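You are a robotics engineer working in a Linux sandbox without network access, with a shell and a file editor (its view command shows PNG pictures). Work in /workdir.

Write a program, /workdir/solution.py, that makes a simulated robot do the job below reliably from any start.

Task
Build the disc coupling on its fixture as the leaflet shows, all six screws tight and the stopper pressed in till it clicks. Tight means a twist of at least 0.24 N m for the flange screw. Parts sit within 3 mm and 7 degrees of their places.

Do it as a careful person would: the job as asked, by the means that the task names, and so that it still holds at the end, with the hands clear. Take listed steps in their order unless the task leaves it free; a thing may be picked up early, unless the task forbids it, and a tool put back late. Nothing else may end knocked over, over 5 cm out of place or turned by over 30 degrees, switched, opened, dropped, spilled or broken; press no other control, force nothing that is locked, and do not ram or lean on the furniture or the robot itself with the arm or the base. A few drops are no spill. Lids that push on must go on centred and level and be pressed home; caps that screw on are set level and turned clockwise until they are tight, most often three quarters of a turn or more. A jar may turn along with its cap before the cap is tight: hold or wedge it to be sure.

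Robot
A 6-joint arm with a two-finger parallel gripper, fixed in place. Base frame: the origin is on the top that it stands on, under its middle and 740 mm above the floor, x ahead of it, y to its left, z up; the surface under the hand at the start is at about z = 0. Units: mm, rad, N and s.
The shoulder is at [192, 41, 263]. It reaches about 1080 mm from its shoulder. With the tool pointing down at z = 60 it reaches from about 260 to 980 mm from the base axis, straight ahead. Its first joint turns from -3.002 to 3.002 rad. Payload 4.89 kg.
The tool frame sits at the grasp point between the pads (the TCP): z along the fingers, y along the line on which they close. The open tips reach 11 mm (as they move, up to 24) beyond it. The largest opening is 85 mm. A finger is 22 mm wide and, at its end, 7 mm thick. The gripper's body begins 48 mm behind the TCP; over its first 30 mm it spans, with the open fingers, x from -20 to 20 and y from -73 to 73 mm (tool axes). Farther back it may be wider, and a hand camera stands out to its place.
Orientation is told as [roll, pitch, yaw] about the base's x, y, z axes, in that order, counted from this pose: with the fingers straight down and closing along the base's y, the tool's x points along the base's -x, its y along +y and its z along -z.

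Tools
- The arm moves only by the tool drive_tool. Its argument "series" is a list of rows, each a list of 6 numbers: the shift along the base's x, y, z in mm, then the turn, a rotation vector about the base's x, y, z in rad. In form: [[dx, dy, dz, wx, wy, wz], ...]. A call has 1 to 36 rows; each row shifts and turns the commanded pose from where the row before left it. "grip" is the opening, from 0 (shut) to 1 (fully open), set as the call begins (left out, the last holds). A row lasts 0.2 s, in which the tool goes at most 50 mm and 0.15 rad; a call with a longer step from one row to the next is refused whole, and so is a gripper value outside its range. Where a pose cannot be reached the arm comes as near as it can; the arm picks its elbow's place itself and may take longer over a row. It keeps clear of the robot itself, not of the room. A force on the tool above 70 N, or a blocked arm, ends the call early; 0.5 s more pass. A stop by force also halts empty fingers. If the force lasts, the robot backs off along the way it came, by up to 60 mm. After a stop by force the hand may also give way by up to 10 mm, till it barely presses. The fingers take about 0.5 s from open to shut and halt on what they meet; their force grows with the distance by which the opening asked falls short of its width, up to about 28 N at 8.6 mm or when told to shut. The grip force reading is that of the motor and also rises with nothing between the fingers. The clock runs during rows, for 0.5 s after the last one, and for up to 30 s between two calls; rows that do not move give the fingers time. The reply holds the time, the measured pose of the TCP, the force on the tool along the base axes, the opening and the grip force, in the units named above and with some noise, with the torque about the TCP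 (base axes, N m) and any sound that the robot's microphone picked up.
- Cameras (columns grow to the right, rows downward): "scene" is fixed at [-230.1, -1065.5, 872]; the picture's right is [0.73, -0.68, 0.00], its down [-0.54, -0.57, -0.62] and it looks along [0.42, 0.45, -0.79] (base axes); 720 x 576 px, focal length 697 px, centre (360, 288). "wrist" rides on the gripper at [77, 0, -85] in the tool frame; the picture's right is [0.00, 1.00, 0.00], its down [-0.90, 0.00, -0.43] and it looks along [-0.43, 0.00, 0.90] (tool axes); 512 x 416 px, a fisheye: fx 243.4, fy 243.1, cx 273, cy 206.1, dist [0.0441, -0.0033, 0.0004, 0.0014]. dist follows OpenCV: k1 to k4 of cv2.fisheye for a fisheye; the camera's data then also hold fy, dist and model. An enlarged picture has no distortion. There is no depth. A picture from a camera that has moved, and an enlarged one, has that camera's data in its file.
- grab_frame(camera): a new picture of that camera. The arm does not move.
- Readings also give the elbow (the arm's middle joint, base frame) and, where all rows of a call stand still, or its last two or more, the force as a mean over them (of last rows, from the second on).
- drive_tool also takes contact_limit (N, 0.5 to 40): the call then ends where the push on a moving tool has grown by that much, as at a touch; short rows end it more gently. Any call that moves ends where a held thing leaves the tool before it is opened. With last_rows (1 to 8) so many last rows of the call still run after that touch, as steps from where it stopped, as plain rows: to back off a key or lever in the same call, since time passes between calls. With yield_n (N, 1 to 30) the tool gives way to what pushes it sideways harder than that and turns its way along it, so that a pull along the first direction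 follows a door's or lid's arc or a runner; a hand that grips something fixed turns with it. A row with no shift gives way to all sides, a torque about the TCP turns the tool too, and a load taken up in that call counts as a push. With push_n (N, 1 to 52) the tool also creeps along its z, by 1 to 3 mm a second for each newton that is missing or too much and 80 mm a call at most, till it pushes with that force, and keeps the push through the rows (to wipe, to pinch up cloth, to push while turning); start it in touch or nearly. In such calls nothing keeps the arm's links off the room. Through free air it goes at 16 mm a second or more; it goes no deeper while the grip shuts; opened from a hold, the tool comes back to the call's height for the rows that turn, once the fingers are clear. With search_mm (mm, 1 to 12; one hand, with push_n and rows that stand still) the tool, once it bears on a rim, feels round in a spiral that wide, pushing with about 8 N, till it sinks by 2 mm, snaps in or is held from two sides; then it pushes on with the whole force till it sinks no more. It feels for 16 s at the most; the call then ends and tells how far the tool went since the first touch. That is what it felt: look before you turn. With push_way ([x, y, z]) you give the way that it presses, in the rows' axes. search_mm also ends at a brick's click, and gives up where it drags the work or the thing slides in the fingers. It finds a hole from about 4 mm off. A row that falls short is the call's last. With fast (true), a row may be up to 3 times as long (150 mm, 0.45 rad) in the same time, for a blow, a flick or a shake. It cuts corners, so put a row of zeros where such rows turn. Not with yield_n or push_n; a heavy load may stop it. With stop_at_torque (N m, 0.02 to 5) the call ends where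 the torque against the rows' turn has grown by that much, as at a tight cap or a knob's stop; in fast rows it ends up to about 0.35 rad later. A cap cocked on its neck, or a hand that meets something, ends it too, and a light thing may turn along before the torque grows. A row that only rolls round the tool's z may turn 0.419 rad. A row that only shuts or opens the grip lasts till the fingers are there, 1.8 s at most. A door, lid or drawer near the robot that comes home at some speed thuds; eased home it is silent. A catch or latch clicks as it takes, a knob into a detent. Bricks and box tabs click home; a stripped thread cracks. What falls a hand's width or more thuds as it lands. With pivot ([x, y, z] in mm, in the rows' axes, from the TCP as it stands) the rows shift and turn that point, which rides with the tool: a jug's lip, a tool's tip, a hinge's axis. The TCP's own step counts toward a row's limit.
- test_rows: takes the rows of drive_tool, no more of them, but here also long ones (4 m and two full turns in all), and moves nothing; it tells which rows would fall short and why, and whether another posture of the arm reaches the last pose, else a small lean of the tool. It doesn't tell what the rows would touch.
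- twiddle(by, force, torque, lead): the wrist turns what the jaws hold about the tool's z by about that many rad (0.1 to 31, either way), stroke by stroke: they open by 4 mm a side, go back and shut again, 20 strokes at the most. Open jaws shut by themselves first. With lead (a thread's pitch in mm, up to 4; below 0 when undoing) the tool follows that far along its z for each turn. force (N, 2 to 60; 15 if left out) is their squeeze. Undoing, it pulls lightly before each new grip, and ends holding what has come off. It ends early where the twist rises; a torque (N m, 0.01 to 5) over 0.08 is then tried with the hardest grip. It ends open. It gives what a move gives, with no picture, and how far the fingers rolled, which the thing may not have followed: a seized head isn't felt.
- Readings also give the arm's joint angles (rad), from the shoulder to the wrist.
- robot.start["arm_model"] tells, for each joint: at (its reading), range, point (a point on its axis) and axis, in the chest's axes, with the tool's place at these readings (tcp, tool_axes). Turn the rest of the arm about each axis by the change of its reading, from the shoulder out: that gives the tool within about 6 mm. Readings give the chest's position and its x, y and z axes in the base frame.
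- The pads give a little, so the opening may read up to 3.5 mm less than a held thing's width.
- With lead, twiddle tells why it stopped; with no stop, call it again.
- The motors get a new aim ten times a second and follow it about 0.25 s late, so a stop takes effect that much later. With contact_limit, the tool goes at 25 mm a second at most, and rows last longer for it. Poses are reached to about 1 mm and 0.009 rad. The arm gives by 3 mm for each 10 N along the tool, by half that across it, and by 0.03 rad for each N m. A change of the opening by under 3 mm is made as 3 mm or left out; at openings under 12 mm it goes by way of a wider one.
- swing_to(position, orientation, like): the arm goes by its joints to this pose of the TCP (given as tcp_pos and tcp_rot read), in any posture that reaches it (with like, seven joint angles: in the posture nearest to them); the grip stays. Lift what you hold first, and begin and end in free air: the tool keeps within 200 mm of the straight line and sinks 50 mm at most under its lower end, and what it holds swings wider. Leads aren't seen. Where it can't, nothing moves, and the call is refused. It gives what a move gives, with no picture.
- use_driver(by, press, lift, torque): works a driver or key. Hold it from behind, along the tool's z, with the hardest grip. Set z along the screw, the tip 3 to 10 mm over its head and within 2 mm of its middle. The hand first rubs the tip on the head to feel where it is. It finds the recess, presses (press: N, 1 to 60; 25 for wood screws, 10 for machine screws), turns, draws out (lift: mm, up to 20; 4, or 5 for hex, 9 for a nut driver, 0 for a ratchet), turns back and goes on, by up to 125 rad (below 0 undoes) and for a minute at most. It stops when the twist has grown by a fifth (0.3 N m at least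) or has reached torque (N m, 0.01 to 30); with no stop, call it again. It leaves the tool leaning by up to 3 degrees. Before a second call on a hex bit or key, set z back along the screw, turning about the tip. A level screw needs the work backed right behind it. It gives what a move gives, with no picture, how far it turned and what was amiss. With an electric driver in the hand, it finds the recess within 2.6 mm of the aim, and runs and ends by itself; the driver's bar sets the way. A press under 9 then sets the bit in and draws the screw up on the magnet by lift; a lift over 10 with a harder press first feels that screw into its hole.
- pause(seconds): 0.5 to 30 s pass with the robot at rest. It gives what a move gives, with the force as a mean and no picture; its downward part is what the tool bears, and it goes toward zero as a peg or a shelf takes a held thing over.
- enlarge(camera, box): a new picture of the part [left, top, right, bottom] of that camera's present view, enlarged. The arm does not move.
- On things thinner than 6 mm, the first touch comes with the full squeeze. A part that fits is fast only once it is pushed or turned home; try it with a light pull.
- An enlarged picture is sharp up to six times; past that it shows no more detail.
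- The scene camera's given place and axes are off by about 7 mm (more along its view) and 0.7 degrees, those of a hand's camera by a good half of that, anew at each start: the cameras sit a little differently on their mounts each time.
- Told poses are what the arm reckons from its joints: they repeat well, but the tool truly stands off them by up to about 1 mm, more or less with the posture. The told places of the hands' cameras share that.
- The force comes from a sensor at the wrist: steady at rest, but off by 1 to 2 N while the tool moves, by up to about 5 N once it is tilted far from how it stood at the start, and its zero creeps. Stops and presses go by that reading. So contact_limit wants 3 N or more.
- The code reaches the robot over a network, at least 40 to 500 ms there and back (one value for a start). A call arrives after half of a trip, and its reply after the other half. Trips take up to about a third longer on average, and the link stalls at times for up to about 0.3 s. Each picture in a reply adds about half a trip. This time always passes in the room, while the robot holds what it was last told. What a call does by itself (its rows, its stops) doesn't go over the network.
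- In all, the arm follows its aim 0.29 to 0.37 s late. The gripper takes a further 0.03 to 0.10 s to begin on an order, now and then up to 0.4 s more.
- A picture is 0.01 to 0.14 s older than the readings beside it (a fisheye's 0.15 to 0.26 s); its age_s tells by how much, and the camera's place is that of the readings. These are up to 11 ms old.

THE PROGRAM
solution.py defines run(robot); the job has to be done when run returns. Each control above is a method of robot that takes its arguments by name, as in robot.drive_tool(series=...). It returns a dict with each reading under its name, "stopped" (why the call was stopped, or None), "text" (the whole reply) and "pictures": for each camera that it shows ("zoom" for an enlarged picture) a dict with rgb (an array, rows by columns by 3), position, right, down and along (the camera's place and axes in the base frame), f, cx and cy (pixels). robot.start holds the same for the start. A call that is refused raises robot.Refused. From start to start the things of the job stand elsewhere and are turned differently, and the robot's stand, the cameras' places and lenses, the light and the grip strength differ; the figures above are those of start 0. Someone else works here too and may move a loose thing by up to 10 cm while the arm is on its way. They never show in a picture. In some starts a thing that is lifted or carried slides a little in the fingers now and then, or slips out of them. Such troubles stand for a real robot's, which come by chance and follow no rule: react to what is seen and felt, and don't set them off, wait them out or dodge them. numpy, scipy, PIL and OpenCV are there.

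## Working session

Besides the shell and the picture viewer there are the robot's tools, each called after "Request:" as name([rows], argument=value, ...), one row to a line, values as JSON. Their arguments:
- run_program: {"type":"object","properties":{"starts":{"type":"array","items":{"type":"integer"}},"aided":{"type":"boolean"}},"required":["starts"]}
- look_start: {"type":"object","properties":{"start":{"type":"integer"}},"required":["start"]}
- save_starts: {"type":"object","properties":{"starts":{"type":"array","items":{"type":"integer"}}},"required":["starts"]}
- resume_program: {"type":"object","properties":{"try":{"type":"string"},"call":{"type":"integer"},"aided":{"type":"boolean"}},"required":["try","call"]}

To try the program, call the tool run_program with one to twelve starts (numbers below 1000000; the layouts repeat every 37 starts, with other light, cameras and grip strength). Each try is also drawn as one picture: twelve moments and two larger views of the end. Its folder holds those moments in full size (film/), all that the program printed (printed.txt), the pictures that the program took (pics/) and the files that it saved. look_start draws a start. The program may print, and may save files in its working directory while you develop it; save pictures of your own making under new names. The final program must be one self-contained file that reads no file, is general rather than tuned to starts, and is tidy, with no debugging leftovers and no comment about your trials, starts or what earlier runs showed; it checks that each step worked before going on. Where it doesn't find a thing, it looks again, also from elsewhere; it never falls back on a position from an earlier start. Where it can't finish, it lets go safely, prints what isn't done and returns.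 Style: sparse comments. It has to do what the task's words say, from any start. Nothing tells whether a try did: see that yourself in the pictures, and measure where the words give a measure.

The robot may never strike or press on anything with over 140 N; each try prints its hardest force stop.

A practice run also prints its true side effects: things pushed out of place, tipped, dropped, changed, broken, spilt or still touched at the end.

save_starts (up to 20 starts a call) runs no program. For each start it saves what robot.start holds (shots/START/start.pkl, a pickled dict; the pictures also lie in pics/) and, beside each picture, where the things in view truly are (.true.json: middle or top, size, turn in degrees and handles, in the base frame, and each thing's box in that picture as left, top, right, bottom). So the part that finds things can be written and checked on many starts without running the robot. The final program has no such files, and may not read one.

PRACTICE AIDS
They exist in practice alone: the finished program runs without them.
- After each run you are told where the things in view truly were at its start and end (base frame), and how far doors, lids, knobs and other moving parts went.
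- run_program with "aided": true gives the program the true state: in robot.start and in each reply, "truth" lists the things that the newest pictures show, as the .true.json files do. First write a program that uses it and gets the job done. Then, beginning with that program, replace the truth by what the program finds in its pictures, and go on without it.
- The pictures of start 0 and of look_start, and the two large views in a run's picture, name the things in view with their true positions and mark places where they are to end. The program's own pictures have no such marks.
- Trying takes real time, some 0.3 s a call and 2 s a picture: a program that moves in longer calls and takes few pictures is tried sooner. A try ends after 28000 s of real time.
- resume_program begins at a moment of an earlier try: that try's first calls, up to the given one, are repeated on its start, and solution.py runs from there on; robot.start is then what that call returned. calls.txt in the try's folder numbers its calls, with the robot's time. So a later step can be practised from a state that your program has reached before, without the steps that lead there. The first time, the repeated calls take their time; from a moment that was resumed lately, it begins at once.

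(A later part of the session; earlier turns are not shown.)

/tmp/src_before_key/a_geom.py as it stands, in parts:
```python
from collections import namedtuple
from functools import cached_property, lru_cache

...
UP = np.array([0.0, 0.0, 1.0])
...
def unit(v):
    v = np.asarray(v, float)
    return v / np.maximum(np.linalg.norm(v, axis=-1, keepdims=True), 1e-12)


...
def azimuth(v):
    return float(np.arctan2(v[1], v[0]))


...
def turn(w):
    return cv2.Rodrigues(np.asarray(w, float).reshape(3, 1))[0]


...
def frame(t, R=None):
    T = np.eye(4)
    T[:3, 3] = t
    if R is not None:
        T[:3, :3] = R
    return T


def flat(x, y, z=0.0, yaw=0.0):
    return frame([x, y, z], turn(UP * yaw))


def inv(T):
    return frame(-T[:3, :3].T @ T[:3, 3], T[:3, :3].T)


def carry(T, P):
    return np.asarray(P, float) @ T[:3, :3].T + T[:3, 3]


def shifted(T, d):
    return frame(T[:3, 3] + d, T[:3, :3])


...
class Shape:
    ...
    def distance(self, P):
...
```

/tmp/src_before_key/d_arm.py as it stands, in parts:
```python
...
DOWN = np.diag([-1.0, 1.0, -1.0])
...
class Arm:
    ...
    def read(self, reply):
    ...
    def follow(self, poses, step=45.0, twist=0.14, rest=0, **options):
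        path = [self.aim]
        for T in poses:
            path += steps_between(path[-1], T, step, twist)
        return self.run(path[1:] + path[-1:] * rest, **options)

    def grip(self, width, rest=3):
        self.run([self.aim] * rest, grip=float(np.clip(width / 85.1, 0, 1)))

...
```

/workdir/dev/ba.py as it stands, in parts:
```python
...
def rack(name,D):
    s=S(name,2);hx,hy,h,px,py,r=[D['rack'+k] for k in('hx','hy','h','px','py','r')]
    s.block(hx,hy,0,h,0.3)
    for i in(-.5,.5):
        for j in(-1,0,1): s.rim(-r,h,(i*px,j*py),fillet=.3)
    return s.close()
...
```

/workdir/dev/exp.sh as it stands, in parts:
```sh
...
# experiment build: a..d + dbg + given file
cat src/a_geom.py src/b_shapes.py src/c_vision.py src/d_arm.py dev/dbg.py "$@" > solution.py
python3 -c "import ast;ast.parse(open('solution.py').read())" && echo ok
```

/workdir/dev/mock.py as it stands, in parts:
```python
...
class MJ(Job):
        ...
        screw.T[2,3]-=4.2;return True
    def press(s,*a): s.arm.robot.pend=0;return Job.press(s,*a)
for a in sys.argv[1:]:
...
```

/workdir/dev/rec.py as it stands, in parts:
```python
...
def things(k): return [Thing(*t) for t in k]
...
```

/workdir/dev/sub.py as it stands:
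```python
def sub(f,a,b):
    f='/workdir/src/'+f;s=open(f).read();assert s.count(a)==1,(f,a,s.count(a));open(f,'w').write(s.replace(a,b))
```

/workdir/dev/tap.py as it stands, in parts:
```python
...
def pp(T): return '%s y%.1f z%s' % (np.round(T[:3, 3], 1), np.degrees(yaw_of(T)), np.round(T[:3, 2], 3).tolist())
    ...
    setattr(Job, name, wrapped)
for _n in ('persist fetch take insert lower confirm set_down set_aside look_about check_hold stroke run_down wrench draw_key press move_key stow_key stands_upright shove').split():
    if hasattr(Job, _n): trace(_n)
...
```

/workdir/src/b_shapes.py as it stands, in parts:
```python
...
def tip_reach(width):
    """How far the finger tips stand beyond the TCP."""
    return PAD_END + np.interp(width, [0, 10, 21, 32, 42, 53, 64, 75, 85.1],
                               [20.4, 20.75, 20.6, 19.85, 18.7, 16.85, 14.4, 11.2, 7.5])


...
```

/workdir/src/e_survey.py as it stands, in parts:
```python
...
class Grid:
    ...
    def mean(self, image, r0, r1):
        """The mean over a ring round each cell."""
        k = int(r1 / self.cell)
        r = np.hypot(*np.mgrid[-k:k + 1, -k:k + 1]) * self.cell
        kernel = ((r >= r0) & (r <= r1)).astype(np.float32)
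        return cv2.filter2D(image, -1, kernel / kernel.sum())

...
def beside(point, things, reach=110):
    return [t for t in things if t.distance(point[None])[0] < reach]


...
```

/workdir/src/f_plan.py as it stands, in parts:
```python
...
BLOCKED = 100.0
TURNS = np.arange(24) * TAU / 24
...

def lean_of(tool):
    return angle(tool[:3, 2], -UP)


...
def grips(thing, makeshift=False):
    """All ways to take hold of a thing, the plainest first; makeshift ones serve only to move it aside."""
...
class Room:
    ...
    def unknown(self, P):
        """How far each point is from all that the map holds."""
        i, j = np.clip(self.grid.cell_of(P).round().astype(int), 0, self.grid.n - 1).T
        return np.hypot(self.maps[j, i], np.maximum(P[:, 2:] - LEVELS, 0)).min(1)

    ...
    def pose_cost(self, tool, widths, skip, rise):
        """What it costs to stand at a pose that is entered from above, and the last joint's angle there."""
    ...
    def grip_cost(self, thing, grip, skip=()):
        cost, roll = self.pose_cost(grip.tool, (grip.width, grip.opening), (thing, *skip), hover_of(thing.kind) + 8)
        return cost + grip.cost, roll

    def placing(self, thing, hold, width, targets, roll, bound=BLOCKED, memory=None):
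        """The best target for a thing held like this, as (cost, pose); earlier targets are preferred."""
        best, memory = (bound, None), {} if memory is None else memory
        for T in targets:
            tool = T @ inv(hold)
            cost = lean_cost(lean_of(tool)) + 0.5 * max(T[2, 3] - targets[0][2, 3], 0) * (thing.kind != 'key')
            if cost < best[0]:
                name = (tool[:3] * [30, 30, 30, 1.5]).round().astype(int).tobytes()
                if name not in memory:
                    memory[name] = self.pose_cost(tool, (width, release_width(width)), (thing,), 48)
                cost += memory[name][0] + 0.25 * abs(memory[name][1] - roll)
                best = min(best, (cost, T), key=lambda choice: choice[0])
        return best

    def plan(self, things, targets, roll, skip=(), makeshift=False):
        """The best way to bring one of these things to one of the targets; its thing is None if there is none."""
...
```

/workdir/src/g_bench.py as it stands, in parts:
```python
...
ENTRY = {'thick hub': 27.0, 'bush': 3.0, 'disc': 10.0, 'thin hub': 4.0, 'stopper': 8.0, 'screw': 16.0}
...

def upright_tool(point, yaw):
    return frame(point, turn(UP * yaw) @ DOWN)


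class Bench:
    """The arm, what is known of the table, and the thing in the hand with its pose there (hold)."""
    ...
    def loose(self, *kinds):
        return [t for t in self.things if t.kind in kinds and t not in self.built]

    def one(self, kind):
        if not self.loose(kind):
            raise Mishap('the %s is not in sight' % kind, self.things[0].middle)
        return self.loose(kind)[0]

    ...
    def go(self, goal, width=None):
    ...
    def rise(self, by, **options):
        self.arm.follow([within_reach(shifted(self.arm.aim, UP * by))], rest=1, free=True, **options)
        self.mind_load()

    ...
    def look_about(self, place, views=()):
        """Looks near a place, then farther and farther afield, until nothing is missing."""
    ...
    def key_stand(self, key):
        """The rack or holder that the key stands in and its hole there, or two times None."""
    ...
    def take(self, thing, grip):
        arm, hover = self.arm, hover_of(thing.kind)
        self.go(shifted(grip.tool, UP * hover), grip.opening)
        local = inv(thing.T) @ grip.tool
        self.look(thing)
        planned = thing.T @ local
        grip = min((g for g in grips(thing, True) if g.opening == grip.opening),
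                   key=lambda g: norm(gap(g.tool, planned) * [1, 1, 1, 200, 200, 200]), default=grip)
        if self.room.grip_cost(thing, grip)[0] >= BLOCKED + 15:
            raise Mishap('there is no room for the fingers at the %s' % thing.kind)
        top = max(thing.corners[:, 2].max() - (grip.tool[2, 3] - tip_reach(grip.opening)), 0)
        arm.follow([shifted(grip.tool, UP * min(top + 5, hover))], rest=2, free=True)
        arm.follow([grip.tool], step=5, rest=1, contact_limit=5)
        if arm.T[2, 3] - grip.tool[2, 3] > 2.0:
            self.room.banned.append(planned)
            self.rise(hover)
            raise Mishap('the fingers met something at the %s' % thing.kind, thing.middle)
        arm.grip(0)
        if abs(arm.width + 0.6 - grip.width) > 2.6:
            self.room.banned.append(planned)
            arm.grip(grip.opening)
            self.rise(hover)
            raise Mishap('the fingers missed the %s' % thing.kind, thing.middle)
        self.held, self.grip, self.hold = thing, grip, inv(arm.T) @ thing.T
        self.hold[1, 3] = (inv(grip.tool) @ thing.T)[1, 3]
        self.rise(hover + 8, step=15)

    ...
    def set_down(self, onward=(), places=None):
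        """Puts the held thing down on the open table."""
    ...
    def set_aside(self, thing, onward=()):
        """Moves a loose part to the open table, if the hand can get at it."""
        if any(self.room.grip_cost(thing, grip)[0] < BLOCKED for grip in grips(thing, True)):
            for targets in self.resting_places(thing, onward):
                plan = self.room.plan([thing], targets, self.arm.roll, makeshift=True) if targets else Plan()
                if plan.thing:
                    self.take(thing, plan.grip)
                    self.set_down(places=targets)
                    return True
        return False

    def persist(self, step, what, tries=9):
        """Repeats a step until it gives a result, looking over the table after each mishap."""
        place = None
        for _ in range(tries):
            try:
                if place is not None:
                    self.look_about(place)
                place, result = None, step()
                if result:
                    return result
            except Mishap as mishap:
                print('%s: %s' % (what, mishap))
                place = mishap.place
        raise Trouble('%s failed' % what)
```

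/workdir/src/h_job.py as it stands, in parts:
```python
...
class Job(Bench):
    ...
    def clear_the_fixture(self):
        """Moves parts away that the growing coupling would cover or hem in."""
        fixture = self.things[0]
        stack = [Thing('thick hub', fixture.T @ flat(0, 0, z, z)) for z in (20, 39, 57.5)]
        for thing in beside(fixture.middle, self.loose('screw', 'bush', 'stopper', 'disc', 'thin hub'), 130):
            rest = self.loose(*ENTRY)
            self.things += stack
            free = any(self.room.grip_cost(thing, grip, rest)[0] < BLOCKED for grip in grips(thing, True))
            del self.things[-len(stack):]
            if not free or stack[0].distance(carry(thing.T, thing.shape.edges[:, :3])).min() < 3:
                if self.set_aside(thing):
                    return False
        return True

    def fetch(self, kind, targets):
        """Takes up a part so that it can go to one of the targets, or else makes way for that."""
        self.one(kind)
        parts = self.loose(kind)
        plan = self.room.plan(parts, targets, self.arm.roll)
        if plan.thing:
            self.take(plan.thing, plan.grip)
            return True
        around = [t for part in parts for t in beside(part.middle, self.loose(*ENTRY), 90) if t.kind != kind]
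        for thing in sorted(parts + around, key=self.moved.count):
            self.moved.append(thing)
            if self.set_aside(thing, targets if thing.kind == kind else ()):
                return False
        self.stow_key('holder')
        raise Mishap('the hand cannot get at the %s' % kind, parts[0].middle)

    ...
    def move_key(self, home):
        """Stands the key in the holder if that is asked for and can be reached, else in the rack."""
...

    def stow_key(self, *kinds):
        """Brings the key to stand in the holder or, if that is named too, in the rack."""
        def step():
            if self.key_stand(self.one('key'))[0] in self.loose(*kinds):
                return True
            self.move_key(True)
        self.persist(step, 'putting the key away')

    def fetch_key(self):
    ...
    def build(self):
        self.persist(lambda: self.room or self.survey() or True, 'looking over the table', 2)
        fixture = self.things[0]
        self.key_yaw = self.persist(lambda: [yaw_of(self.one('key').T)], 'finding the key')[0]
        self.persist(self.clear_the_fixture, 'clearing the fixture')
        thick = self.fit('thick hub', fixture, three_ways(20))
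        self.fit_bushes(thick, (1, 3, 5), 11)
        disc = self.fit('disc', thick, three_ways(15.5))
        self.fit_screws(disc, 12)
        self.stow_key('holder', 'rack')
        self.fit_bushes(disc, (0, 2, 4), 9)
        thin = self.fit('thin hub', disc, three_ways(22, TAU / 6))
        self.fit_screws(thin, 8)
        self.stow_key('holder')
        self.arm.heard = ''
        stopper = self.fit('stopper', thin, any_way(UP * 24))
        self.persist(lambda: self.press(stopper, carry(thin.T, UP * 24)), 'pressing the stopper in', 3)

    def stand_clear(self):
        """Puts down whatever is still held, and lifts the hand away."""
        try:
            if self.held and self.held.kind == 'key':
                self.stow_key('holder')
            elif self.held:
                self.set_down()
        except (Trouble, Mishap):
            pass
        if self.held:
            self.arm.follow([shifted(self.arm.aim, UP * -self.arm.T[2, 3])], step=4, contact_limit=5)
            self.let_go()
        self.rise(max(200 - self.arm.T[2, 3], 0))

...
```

View /workdir/v/o.png

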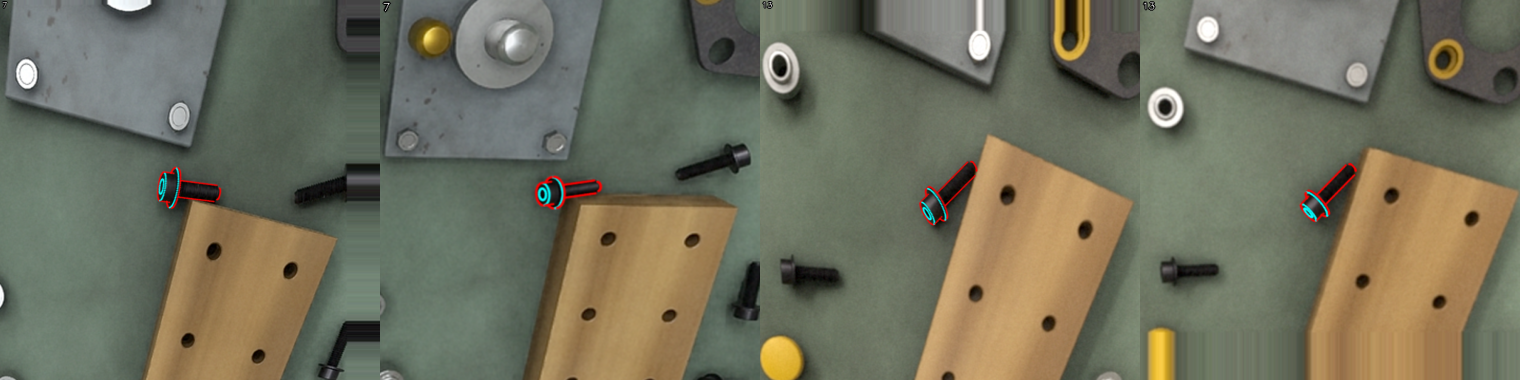

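```bash
cd /workdir/dev; python3 - <<'E'
from sub import sub
sub('a_geom.py',"from functools import","from contextlib import suppress\nfrom functools import")
sub('g_bench.py',"""        if self.room.grip_cost(thing, grip)[0] >= BLOCKED + 15:""","""        if self.room.grip_cost(thing, grip)[0] - grip.cost >= BLOCKED + 20:""")
sub('f_plan.py',"""    def placing(self, thing,""","""    def can_grip(self, thing, skip=()):
        return any(self.grip_cost(thing, grip, skip)[0] < BLOCKED for grip in grips(thing, True))

    def dragging(self, thing):
        \"\"\"The best pose for the shut finger tips on top of a thing and the way to draw it, or None.\"\"\"
        P = carry(thing.T, thing.shape.edges[:, :3])
        crown, best = P[P[:, 2] > P[:, 2].max() - 0.4].mean(0), (BLOCKED / 2, None)
        others = [t for t in self.things if t is not thing] + [self.leaflet]
        for way in map(heading, TURNS):
            ahead = (crown * [1, 1, 0] + UP * 6 + way * 18)[None]
            clear = min(30.0, self.unknown(ahead)[0], *(t.distance(ahead)[0] for t in others))
            jam = max(0.0, *(-t.distance(P + way * 10).min() for t in others))
            for side in (way, -way):
                tool = upright_tool(crown - 7 * way + UP * tip_reach(0), azimuth(side))
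                cost = max(self.pose_cost(shifted(tool, way * s), (0,), (thing,), 40)[0] for s in (0, 24))
                best = min(best, (cost + 5 * jam - 2 * clear, (tool, way * 24)), key=lambda choice: choice[0])
        return best[1]

    def placing(self, thing,""")
sub('g_bench.py',"""def upright_tool(point, yaw):
    return frame(point, turn(UP * yaw) @ DOWN)


""","")
sub('f_plan.py',"""def lean_of(tool):""","""def upright_tool(point, yaw):
    return frame(point, turn(UP * yaw) @ DOWN)


def lean_of(tool):""")
sub('g_bench.py',"""        if any(self.room.grip_cost(thing, grip)[0] < BLOCKED for grip in grips(thing, True)):
            for targets""","""        if self.room.can_grip(thing):
            for targets""")
sub('g_bench.py',"""    def persist(self, step""","""    def drag(self, thing):
        \"\"\"Draws a part that the fingers cannot get round towards open space, under their shut tips.\"\"\"
        found = None if self.room.can_grip(thing, self.loose(*ENTRY)) else self.room.dragging(thing)
        if found:
            arm, (tool, way) = self.arm, found
            self.go(shifted(tool, UP * 36), 0)
            arm.follow([shifted(tool, UP * 5)], step=15, rest=2, free=True)
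            if not arm.follow([shifted(tool, UP * -4)], step=1, rest=1, contact_limit=3):
                arm.follow([shifted(arm.aim, UP * -0.8), shifted(arm.aim, way - UP * 0.8)], step=2, rest=1)
            self.rise(4, step=1)
            self.rise(36)
            self.things.remove(thing)
            self.look_about(thing.middle)
        return found is not None

    def persist(self, step""")
sub('h_job.py',"""            rest = self.loose(*ENTRY)
            self.things += stack
            free = any(self.room.grip_cost(thing, grip, rest)[0] < BLOCKED for grip in grips(thing, True))
            del self.things[-len(stack):]
            if not free or stack[0].distance(carry(thing.T, thing.shape.edges[:, :3])).min() < 3:
                if self.set_aside(thing):
                    return False
""","""            rest = self.loose(*ENTRY)
            self.things += stack
            free = self.room.can_grip(thing, rest)
            del self.things[-len(stack):]
            if not free or stack[0].distance(carry(thing.T, thing.shape.edges[:, :3])).min() < 3:
                if self.set_aside(thing) or self.drag(thing):
                    return False
""")
sub('h_job.py',"""        around = [t for part in parts for t in beside(part.middle, self.loose(*ENTRY), 90) if t.kind != kind]
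        for thing in sorted(parts + around, key=self.moved.count):
            self.moved.append(thing)
            if self.set_aside(thing, targets if thing.kind == kind else ()):
                return False
        self.stow_key('holder')
""","""        if not self.key_is_in('holder') and self.room.plan(parts, targets, self.arm.roll, self.loose('key')).thing:
            self.stow_key('holder')
            return False
        around = [t for part in parts for t in beside(part.middle, self.loose(*ENTRY), 90) if t.kind != kind]
        for thing in sorted(parts + around, key=self.moved.count):
            self.moved.append(thing)
            if self.set_aside(thing, targets if thing.kind == kind else ()) or self.drag(thing):
                return False
""")
sub('h_job.py',"""    def stow_key(self, *kinds):
        \"\"\"Brings the key to stand in the holder or, if that is named too, in the rack.\"\"\"
        def step():
            if self.key_stand(self.one('key'))[0] in self.loose(*kinds):
                return True
            self.move_key(True)
        self.persist(step, 'putting the key away')
""","""    def key_is_in(self, *kinds):
        return self.key_stand(self.one('key'))[0] in self.loose(*kinds)

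    def stow_key(self, *kinds):
        self.persist(lambda: self.key_is_in(*kinds) or self.move_key(True), 'putting the key away')
""")
sub('h_job.py',"""        self.persist(self.clear_the_fixture, 'clearing the fixture')
""","""        with suppress(Trouble):
            self.persist(self.clear_the_fixture, 'clearing the fixture')
""")
sub('h_job.py',"""        try:
            if self.held and self.held.kind == 'key':
                self.stow_key('holder')
            elif self.held:
                self.set_down()
        except (Trouble, Mishap):
            pass
""","""        with suppress(Trouble, Mishap):
            if self.held and self.held.kind == 'key':
                self.stow_key('holder')
            elif self.held:
                self.set_down()
""")
s=open('mock.py').read()
s=s.replace("    def press(s,*a)","""    def drag(s,t):
        f=None if s.room.can_grip(t,s.loose(*ENTRY)) else s.room.dragging(t)
        if f:
            way=unit(f[1]);ax=unit(t.T[:3,2]*[1,1,0]);print('  DRAG',t.kind,pp(inv(s.things[0].T)@t.T),'along %.2f'%(way@ax));s.go(shifted(f[0],UP*36),0)
            if t.kind=='screw': p=carry(t.T,UP*-33);t.T=frame(p+ax*(way@ax)*18)@flat(0,0,0,np.cross(ax,way)[2]*12/34)@frame(-p)@t.T
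            else: t.T=shifted(t.T,way*18)
        return f is not None
    def press(s,*a)""")
open('mock.py','w').write(s)
E
sed -i "s/stands_upright shove/stands_upright drag/" tap.py
bash mk.sh 7 13; bash flt.sh
```

```text
START 7
  DRAG screw [-48.73  84.65   8.69] yaw5.3 z[0.974 0.086 0.21 ] along -0.77
  DRAG screw [-62.64  76.13   8.67] yaw-7.7 z[ 0.968 -0.136  0.21 ] along -0.92
  DRAG screw [-79.96  74.06   8.66] yaw-15.6 z[ 0.94  -0.268  0.21 ] along -0.86
  DRAG screw [-96.91  72.83   8.66] yaw-26.0 z[ 0.877 -0.433  0.209] along 0.98
  DRAG screw [-80.17  67.06   8.66] yaw-22.0 z[ 0.905 -0.371  0.209] along -0.38
  take bush r1033 tilt0 lean39 w19 c9 -> z43 lean39
  take screw r577 tilt78 lean0 w18 c0 -> z9 lean0
  take screw r922 tilt78 lean6 w18 c3 -> z9 lean6
DONE 7 robot 565 s cpu 145
START 13
  DRAG screw [-41.69 120.88   8.68] yaw58.1 z[0.516 0.831 0.21 ] along 1.00
  take screw r505 tilt99 lean0 w18 c0 -> z11 lean7
DONE 13 robot 473 s cpu 102
```

```bash
cd /workdir && ls && wc -l src/* && cat dev/build.sh
```

```text
__pycache__
dev
pics
runs
shots
solution.py
src
start0
v
   252 src/a_geom.py
   249 src/b_shapes.py
   224 src/c_vision.py
   134 src/d_arm.py
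   267 src/e_survey.py
   280 src/f_plan.py
   386 src/g_bench.py
   381 src/h_job.py
  2173 total
cd /workdir; cat src/*.py > solution.py; [ "$1" = final ] || cat dev/tap.py "$@" >> solution.py; python3 -m py_compile solution.py && wc -l solution.py
```

```bash
cd /workdir && cat src/a_geom.py src/b_shapes.py
```

```text
from collections import namedtuple
from contextlib import suppress
from functools import cached_property, lru_cache

import cv2
import numpy as np
from scipy import ndimage
from scipy.spatial.transform import Rotation

UP = np.array([0.0, 0.0, 1.0])
TAU = 2 * np.pi
UNSEEN, MAT, GREY, DARK, WARM, BLUE, RED = range(7)


# ---------------------------------------------------------------- geometry

def unit(v):
    v = np.asarray(v, float)
    return v / np.maximum(np.linalg.norm(v, axis=-1, keepdims=True), 1e-12)


def norm(v):
    return float(np.linalg.norm(v))


def wrap(a, period=TAU):
    return (a + period / 2) % period - period / 2


def heading(a):
    return np.array([np.cos(a), np.sin(a), 0.0])


def azimuth(v):
    return float(np.arctan2(v[1], v[0]))


def angle(a, b):
    return float(np.arccos(np.clip(unit(a) @ unit(b), -1, 1)))


def turn(w):
    return cv2.Rodrigues(np.asarray(w, float).reshape(3, 1))[0]


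def turn_of(R):
    return Rotation.from_matrix(R).as_rotvec()


def swing(a, b):
    """The shortest rotation that takes direction a to direction b."""
    axis = np.cross(a, b)
    if norm(axis) < 1e-9:
        axis = np.cross(a, [0.6, 0.8, 0.0])
    return turn(unit(axis) * angle(a, b))


def frame(t, R=None):
    T = np.eye(4)
    T[:3, 3] = t
    if R is not None:
        T[:3, :3] = R
    return T


def flat(x, y, z=0.0, yaw=0.0):
    return frame([x, y, z], turn(UP * yaw))


def inv(T):
    return frame(-T[:3, :3].T @ T[:3, 3], T[:3, :3].T)


def carry(T, P):
    return np.asarray(P, float) @ T[:3, :3].T + T[:3, 3]


def shifted(T, d):
    return frame(T[:3, 3] + d, T[:3, :3])


def nudged(T, d):
    return frame(T[:3, 3] + d[:3], turn(d[3:]) @ T[:3, :3])


def gap(A, B):
    """The shift and turn from pose A to pose B."""
    return np.r_[B[:3, 3] - A[:3, 3], turn_of(B[:3, :3] @ A[:3, :3].T)]


def yaw_of(T):
    return azimuth(T[:3, 0])


def tilt_of(T):
    return angle(T[:3, 2], UP)


# ---------------------------------------------------------------- shapes

def ring(r, z, n=16):
    return np.array([r * heading(k * TAU / n) + z * UP for k in range(n)])


def circle(r, c=(0.0, 0.0)):
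    return lambda x, y: np.hypot(x - c[0], y - c[1]) - r


def rectangle(hx, hy, c=(0.0, 0.0)):
    def dist(x, y):
        a, b = np.abs(x - c[0]) - hx, np.abs(y - c[1]) - hy
        return np.hypot(np.maximum(a, 0), np.maximum(b, 0)) + np.minimum(np.maximum(a, b), 0)
    return dist


def pierced(outer, holes):
    return lambda x, y: np.maximum(outer(x, y), -np.min([h(x, y) for h in holes], axis=0))


def box_corners(lo, hi):
    return np.stack(np.meshgrid(*zip(lo, hi)), -1).reshape(-1, 3)


def silhouette(centres, r, eye, step):
    """The outline of the hull of some balls: points, their directions and their weights."""
    along = unit(centres.mean(0) - eye)
    out = ring(1, 0, 48) @ swing(UP, along).T
    a, b = out @ (centres - eye).T, (centres - eye) @ along
    spread = np.arctan2(a, b) + np.arcsin(np.minimum(r / np.hypot(a, b), 1))
    widest = spread.max(1, keepdims=True)
    P = centres[spread.argmax(1)] + r * (out * np.cos(widest) - along * np.sin(widest))
    sides = np.roll(P, -1, 0) - P
    ends = np.cumsum(np.linalg.norm(sides, axis=1))
    s = np.arange(step / 2, ends[-1], step)
    k = np.searchsorted(ends, s)
    return (P + sides)[k] - unit(sides[k]) * (ends[k] - s)[:, None], unit(sides[k]), np.ones(len(s))


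class Shape:
    """Prisms for contact and hiding, and the edges that show in a picture."""

    def __init__(self, step=1.5):
        self.step = step
        self.prisms, self.walls, self.cushions = [], [], []
        self.edges = np.zeros((0, 11))

    def mark(self, points, colour):
        self.marks, self.colour = points, colour

    def prism(self, outline, z0, z1, half, c=(0.0, 0.0)):
        lo = np.array([c[0] - half[0], c[1] - half[1], z0])
        hi = np.array([c[0] + half[0], c[1] + half[1], z1])
        self.prisms.append((outline, lo, hi))

    def rod(self, r, z0, z1, c=(0.0, 0.0), bore=0.0):
        outline = pierced(circle(r, c), [circle(bore, c)]) if bore else circle(r, c)
        self.prism(outline, z0, z1, (r, r), c)

    def edge(self, P, side, face, fillet=0.0, weight=1.0):
        """Points where two faces meet; a fillet below 0 marks a border of colour."""
        P = np.atleast_2d(P)
        columns = [P] + [np.broadcast_to(v, P.shape) for v in (side, face)]
        self.edges = np.vstack([self.edges, np.column_stack(columns + [[fillet] * len(P), [weight] * len(P)])])

    def line(self, a, b, side, face, fillet=0.0, weight=1.0):
        n = max(3, int(norm(np.subtract(a, b)) / self.step))
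        self.edge(np.linspace(a, b, 2 * n + 1)[1::2], side, face, fillet, weight)

    def rim(self, r, z, c=(0.0, 0.0), face=1, fillet=0.0, weight=1.0, arc=(0.0, TAU)):
        """A round edge; r below 0 is the rim of a hole."""
        n = max(4, int((arc[1] - arc[0]) * max(abs(r) / self.step, 5)))
        a = np.linspace(*arc, 2 * n + 1)[1::2]
        out = np.column_stack([np.cos(a), np.sin(a), 0 * a])
        self.edge(out * abs(r) + [c[0], c[1], z], out * np.sign(r), face * UP, fillet, weight)

    def wall(self, r, z0, z1, c=(0.0, 0.0)):
        self.walls.append((r, np.linspace(z0, z1, max(3, int((z1 - z0) / self.step))), c))

    def block(self, hx, hy, z0, z1, fillet=0.0, c=(0.0, 0.0)):
        self.prism(rectangle(hx, hy, c), z0, z1, (hx, hy), c)
        for k in range(4):
            out, along = heading(k * TAU / 4), heading((k + 1) * TAU / 4)
            mid = out * [hx, hy, 0] + [c[0], c[1], 0]
            half = along * [hx, hy, 0]
            short = half - along * (fillet + 0.5)
            self.line(mid - short + UP * z1, mid + short + UP * z1, out, UP, fillet)
            self.line(mid - short + UP * z0, mid + short + UP * z0, out, -UP, fillet, 1.0 if z0 else 0.3)
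            self.line(mid + half + UP * (z0 + fillet), mid + half + UP * (z1 - fillet), out, along, fillet)

    def cushion(self, half, r, z):
        """A box round the z axis with all its edges rounded."""
        for k in range(3):
            h = np.array(half) - 0.45 * r * (np.arange(3) != k)
            self.prism(rectangle(*h[:2]), z - h[2], z + h[2], h[:2])
        self.cushions.append((box_corners(r - np.array(half), np.array(half) - r) + UP * z, r))

    def close(self):
        self.lo = np.min([p[1] for p in self.prisms], axis=0)
        self.hi = np.max([p[2] for p in self.prisms], axis=0)
        self.middle, self.radius = (self.lo + self.hi) / 2, norm(self.hi - self.lo) / 2
        return self

    def distance(self, P):
        best = np.full(P.shape[:-1], np.inf)
        for outline, lo, hi in self.prisms:
            a = outline(P[..., 0], P[..., 1])
            b = np.maximum(lo[2] - P[..., 2], P[..., 2] - hi[2])
            d = np.hypot(np.maximum(a, 0), np.maximum(b, 0)) + np.minimum(np.maximum(a, b), 0)
            best = np.minimum(best, d)
        return best

    def hides(self, P, eye, grow):
        hidden = np.zeros(len(P), bool)
        ray = eye - P
        ray[np.abs(ray) < 1e-9] = 1e-9
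        for outline, lo, hi in self.prisms:
            a, b = (lo - grow - P) / ray, (hi + grow - P) / ray
            t0 = np.maximum(np.minimum(a, b).max(1), 0)
            t1 = np.minimum(np.maximum(a, b).min(1), 1)
            k = np.flatnonzero((t1 > t0) & ~hidden)
            if len(k):
                t = t0[k, None] + (t1 - t0)[k, None] * np.linspace(0, 1, 14)
                Q = P[k, None] + t[..., None] * ray[k, None]
                hidden[k] = (outline(Q[..., 0], Q[..., 1]) < grow).any(1)
        return hidden

    def outline(self, eye):
        """Edge points, their directions and their weights as seen from eye."""
        P, side, face = self.edges[:, :3], self.edges[:, 3:6], self.edges[:, 6:9]
        fillet, weight = self.edges[:, 9], self.edges[:, 10]
        to_eye = unit(eye - P)
        s, f = (side * to_eye).sum(1), (face * to_eye).sum(1)
        crease = (s > 0) & (f > 0)
        bulge = np.where(crease[:, None], unit(side + face),
                         unit(side * np.abs(f)[:, None] + face * np.abs(s)[:, None]))
        inset = np.maximum(fillet, 0)[:, None] * (bulge - side - face)
        weight = np.where(fillet < 0, weight * (f > 0.15),
                          weight * np.where(crease, 0.35, 1.0) * (np.maximum(s, f) > 0.03))
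        P, way, weight = [P], [np.cross(side, face)], [weight]
        for r, zs, c in self.walls:
            d = eye[:2] - c
            for sign in (-1, 1):
                a = azimuth(d) + sign * np.arccos(min(r / max(norm(d), 1e-6), 1))
                P.append(heading(a) * r + [c[0], c[1], 0] + zs[:, None] * UP)
                way.append(np.tile(UP, (len(zs), 1)))
                weight.append(np.full(len(zs), min(1.0, max(0.0, 3 * (norm(d) - 2 * r) / norm(eye)))))
        P, way, weight = np.vstack(P), np.vstack(way), np.concatenate(weight)
        seen = weight > 0
        seen[seen] = ~self.hides(P[seen] + 0.8 * unit(eye - P[seen]), eye, -0.3)
        P[:len(inset)] += inset
        found = [(P[seen], way[seen], weight[seen])] + [silhouette(*c, eye, self.step) for c in self.cushions]
        return [np.concatenate(part) for part in zip(*found)]


# ---------------------------------------------------------------- the kit

BOLT_CIRCLE = 35.0
SHANK = 27.3
HEAD_TOP = 8.0
KEY_GRIP = 98.6


def bolt(k):
    """Place of hole k of six; the even ones are in line with the fixture's pin."""
    return BOLT_CIRCLE * heading(k * TAU / 6)


def hub_shape(flange, tapped):
    """Notches at the even places, holes at the odd ones."""
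    s, holes = Shape(1.5), []
    s.mark(ring(23, flange), GREY if tapped else BLUE)
    for k in range(3):
        a = k * TAU / 3
        out, across, c = heading(a), heading(a + TAU / 4), bolt(2 * k + 1)[:2]
        s.rim(-6.55, flange, c, fillet=0.3)
        if tapped:
            s.rim(-4.5, flange - 3.8, c, fillet=0.3, weight=0.5)
        else:
            s.rim(-6.6, 0, c, face=-1, weight=0.3)
        for z, face, weight in ((flange, 1, 1.0), (0, -1, 0.3)):
            s.rim(46, z, (0, 0), face, 0.5, weight, (a + 0.3, a + TAU / 3 - 0.3))
            s.rim(-10.05, z, out[:2] * 37, face, 0.5, weight, (a + TAU / 4, a + 3 * TAU / 4))
            for side in (-across, across):
                s.line(out * 37.5 + side * 10.1 + UP * z, out * 41.5 + side * 10.2 + UP * z,
                       -side, face * UP, 0.5, weight)
        holes += [circle(6.5, c), circle(10, out[:2] * 37), circle(10.3, out[:2] * 43)]
    s.prism(pierced(circle(46), holes), 0, flange, (46, 46))
    s.rod(18, flange, 32, bore=11)
    s.rim(18.05, 32, fillet=1.3)
    s.rim(-11, 32, fillet=1.3)
    s.wall(18.05, flange + 1, 30.5)
    return s.close()


def disc_shape():
    """Brass nuts at the even places, plain holes at the odd ones."""
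    s, holes, half = Shape(1.5), [circle(20.9)], 41.4
    s.mark(np.vstack([ring(7.6, 12.2) + bolt(k) for k in (0, 2, 4)]), WARM)
    for k in range(6):
        a = k * TAU / 6
        out, across, c = heading(a + TAU / 12), heading(a + TAU / 3), bolt(k)[:2]
        for z, face in ((12, 1), (8.5, -1)):
            s.line(out * half - across * 17 + UP * z, out * half + across * 17 + UP * z, out, face * UP, 0.3)
            s.rim(11.75, z, heading(a)[:2] * 34.2, face, 0.3, arc=(a - 0.5, a + 0.5))
            if k % 2:
                s.rim(-6.55, z, c, face, 0.3)
        if k % 2:
            holes.append(circle(6.5, c))
        else:
            s.rim(8.95, 12.2, c, fillet=-1)
            s.rim(-6.4, 12.2, c, fillet=0.3)
            s.rod(9, 0, 12, c)
            s.wall(9, 1, 7.5, c)
    s.rim(-20.9, 12, fillet=0.3)
    s.rim(-20.9, 8.5, face=-1, fillet=0.3)

    def hexagon(x, y):
        across_flats = np.maximum(np.abs(y), np.abs(x) * 0.866 + np.abs(y) * 0.5)
        return np.maximum(across_flats - half, np.hypot(x, y) - 46)
    s.prism(pierced(hexagon, holes), 8.5, 12, (46, 46))
    return s.close()


def bush_shape():
    s = Shape(0.8)
    s.mark(ring(7.8, 13), GREY)
    s.rod(9.5, 3, 13)
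    s.rod(6.15, 0, 16, bore=4)
    s.wall(9.53, 3.5, 12.5)
    for face, shoulder, end in ((1, 13, 16), (-1, 3, 0)):
        s.rim(9.53, shoulder, face=face, fillet=0.4)
        s.rim(6.15, end, face=face, fillet=0.8, weight=0.7)
        s.rim(-4.0, end, face=face, fillet=0.5)
    return s.close()


def stopper_shape():
    s = Shape(0.8)
    s.mark(np.vstack([ring(3, 18), ring(10, 18)]), WARM)
    s.rod(13, 8, 18)
    s.rod(9.9, 0, 8)
    s.rim(13, 18, fillet=1.5)
    s.rim(13, 8, face=-1, fillet=0.4)
    s.rim(9.9, 0, face=-1, fillet=1.5)
    s.wall(13, 8.5, 16)
    s.wall(9.9, 2, 8)
    return s.close()


def screw_shape():
    """The origin is under the flange, z towards the head."""
    s = Shape(0.8)
    s.mark(np.vstack([ring(6.5, 4), ring(3.8, -8), ring(3.8, -22), ring(5.2, HEAD_TOP)]), DARK)
    s.rod(6.5, 1.5, HEAD_TOP)
    s.rod(9, 0, 1.5)
    s.rod(3.8, 1.3 - SHANK, 0)
    s.rod(2.7, -SHANK, 0)
    s.rim(6.47, HEAD_TOP, fillet=0.5, weight=0.7)
    s.rim(-3.3, HEAD_TOP, weight=0.3)
    s.rim(9.0, 1.5, fillet=0.3, weight=0.7)
    s.rim(9.0, 0, face=-1, fillet=0.3)
    s.rim(2.7, -SHANK, face=-1, fillet=0.3, weight=2.0)
    s.wall(6.47, 2, HEAD_TOP - 1)
    s.wall(3.7, 2 - SHANK, -0.5)
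    return s.close()


def fixture_shape():
    """The origin is under the mandrel, x towards the brass pin."""
    s = Shape(2.0)
    s.mark(ring(6.5, 34.2) + [38, 0, 0], WARM)
    s.block(51.9, 65.8, 0, 9, 1.0)
    s.rod(25, 9, 20)
    s.rim(24.95, 20, fillet=0.3)
    s.wall(24.95, 10, 19)
    for r, top, c in ((10.0, 47, (0.0, 0.0)), (9.3, 34, (38.0, 0.0))):
        s.rod(r, 9, top - 4, c)
        s.rod(r - 3, 9, top, c)
        s.wall(r, 21, top - 6, c)
        s.rim(r, top, c, fillet=8.0, weight=0.3)
    for c in ((41, 55), (41, -55), (-41, 55), (-41, -55)):
        s.rod(6, 9, 14, c)
        s.rim(5.3, 14, c, fillet=-1, weight=0.3)
    return s.close()


RACK_HOLES = [np.array([x, y, 23.3]) for x in (-24.0, 24.0) for y in (-48.0, 0.0, 48.0)]
HOLDER_HOLE = np.array([0.0, 0.0, 41.5])
KEY_REST = 5.0


def rack_shape():
    s = Shape(2.0)
    s.mark(ring(35, RACK_HOLES[0][2]), WARM)
    s.block(44, 68, 0, RACK_HOLES[0][2], 0.3)
    for hole in RACK_HOLES:
        s.rim(-4.15, hole[2], hole[:2], fillet=0.3)
    return s.close()


def holder_shape():
    s = Shape(2.0)
    s.mark(ring(24, HOLDER_HOLE[2]), GREY)
    s.block(30, 30, 0, HOLDER_HOLE[2], 0.3)
    s.rim(-4.25, HOLDER_HOLE[2], fillet=0.3)
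    return s.close()


def key_shape():
    """The origin is at the tip, x along the handle."""
    s = Shape(1.5)
    s.mark(np.vstack([ring(1, KEY_GRIP + 10) * [30, 3, 1], ring(1, KEY_GRIP) * [35, 8, 1]]), RED)
    s.cushion((36.05, 7.9, 9.9), 5.15, KEY_GRIP)
    s.rod(2.95, 0, KEY_GRIP - 9)
    s.rod(5.0, 74, KEY_GRIP - 9)
    s.wall(2.95, 1, 73)
    s.rim(4.9, 74, face=-1)
    corners = ring(3.4, 0, 6)
    for a, b in zip(corners, np.roll(corners, 1, 0)):
        s.line(a, b, unit(a + b), -UP, weight=3.0)
    return s.close()


SHAPES = {'thick hub': hub_shape(14, True), 'thin hub': hub_shape(8, False), 'disc': disc_shape(),
          'bush': bush_shape(), 'stopper': stopper_shape(), 'screw': screw_shape(),
          'fixture': fixture_shape(), 'rack': rack_shape(), 'holder': holder_shape(), 'key': key_shape()}


class Thing:
    def __init__(self, kind, T, shape=None):
        self.kind, self.T, self.shape = kind, T, shape or SHAPES[kind]

    @property
    def middle(self):
        return carry(self.T, self.shape.middle)

    @property
    def corners(self):
        return carry(self.T, box_corners(self.shape.lo, self.shape.hi))

    def distance(self, P):
        return self.shape.distance(carry(inv(self.T), P))


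# ---------------------------------------------------------------- the hand

MOUNT = frame([76.9, -0.1, -84.8], turn([-0.34895, -0.34957, 1.54337]))
PAD_END = 3.5


def tip_reach(width):
    """How far the finger tips stand beyond the TCP."""
    return PAD_END + np.interp(width, [0, 10, 21, 32, 42, 53, 64, 75, 85.1],
                               [20.4, 20.75, 20.6, 19.85, 18.7, 16.85, 14.4, 11.2, 7.5])


def finger_boxes(width, knuckle=22):
    """Boxes in the tool's frame, each with the room that it is to keep round it."""
    tip, half = tip_reach(width), width / 2
    boxes = [([-11, half, tip - 14], [11, half + 6.6, tip], 0.8),
             ([-11, half, tip - 37.5], [11, half + 6.6, tip - 14], 1.5),
             ([-8, half + 6, tip - 45], [8, half + 13.5, tip - 9], 1.5),
             ([-19.5, half, tip - 62], [19.5, half + 20, tip - 36], 3.0),
             ([-19.5, max(half - knuckle, 0), -85], [19.5, 45 + 0.66 * half, tip - 55], 5.0)]
    mirrored = [([lo[0], -hi[1], lo[2]], [hi[0], -lo[1], hi[2]], room) for lo, hi, room in boxes]
    return boxes + mirrored + [([-20, -45, -95], [20, 45, -48], 5.0)]


@lru_cache(64)
def hand_shape(width):
    s = Shape()
    for lo, hi, _ in finger_boxes(width, 0)[:-1]:
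        half, c = np.subtract(hi, lo)[:2] / 2, np.add(hi, lo)[:2] / 2
        s.prism(rectangle(*half, c), lo[2], hi[2], half, c)
    return s.close()


@lru_cache(64)
def hand_cloud(width):
    """Points on the hand and its cameras, and the room that each is to keep."""
    points, rooms = [np.arange(-205, -85, 20.0)[:, None] * UP], [np.full(6, 52.0)]
    cameras = [([36, -16, -125], [100, 16, -78], 7.0), ([-62, -16, -128], [-36, 16, -74], 7.0)]
    for lo, hi, room in finger_boxes(width) + cameras:
        lines = [np.linspace(a, b, 2 + int((b - a) / (2.2 + 2.2 * room))) for a, b in zip(lo, hi)]
        P = np.stack(np.meshgrid(*lines), -1).reshape(-1, 3)
        points.append(P[(np.isclose(P, lo) | np.isclose(P, hi)).any(1)])
        rooms.append(np.full(len(points[-1]), room))
    return np.vstack(points), np.concatenate(rooms)


def pad_shape(width):
    """The borders of the pads' pale sides."""
    s, end, out = Shape(1.0), tip_reach(width) - PAD_END, np.array([1.0, 0.0, 0.0])
    for side in (-1, 1):
        inner, outer = side * (width / 2 + 1.6), side * (width / 2 + 6.6)
        for y in (inner, outer):
            s.line([11, y, end - 31], [11, y, end - 2], [0, 1, 0], out, -1)
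        for z, weight in ((end - 34.1, 3.0), (end, 0.5)):
            s.line([11, inner + side, z], [11, outer - side, z], UP, out, -1, weight)
    s.prism(rectangle(1, 1), end - 34, end, (1, width / 2 + 7))
    return s.close()
```

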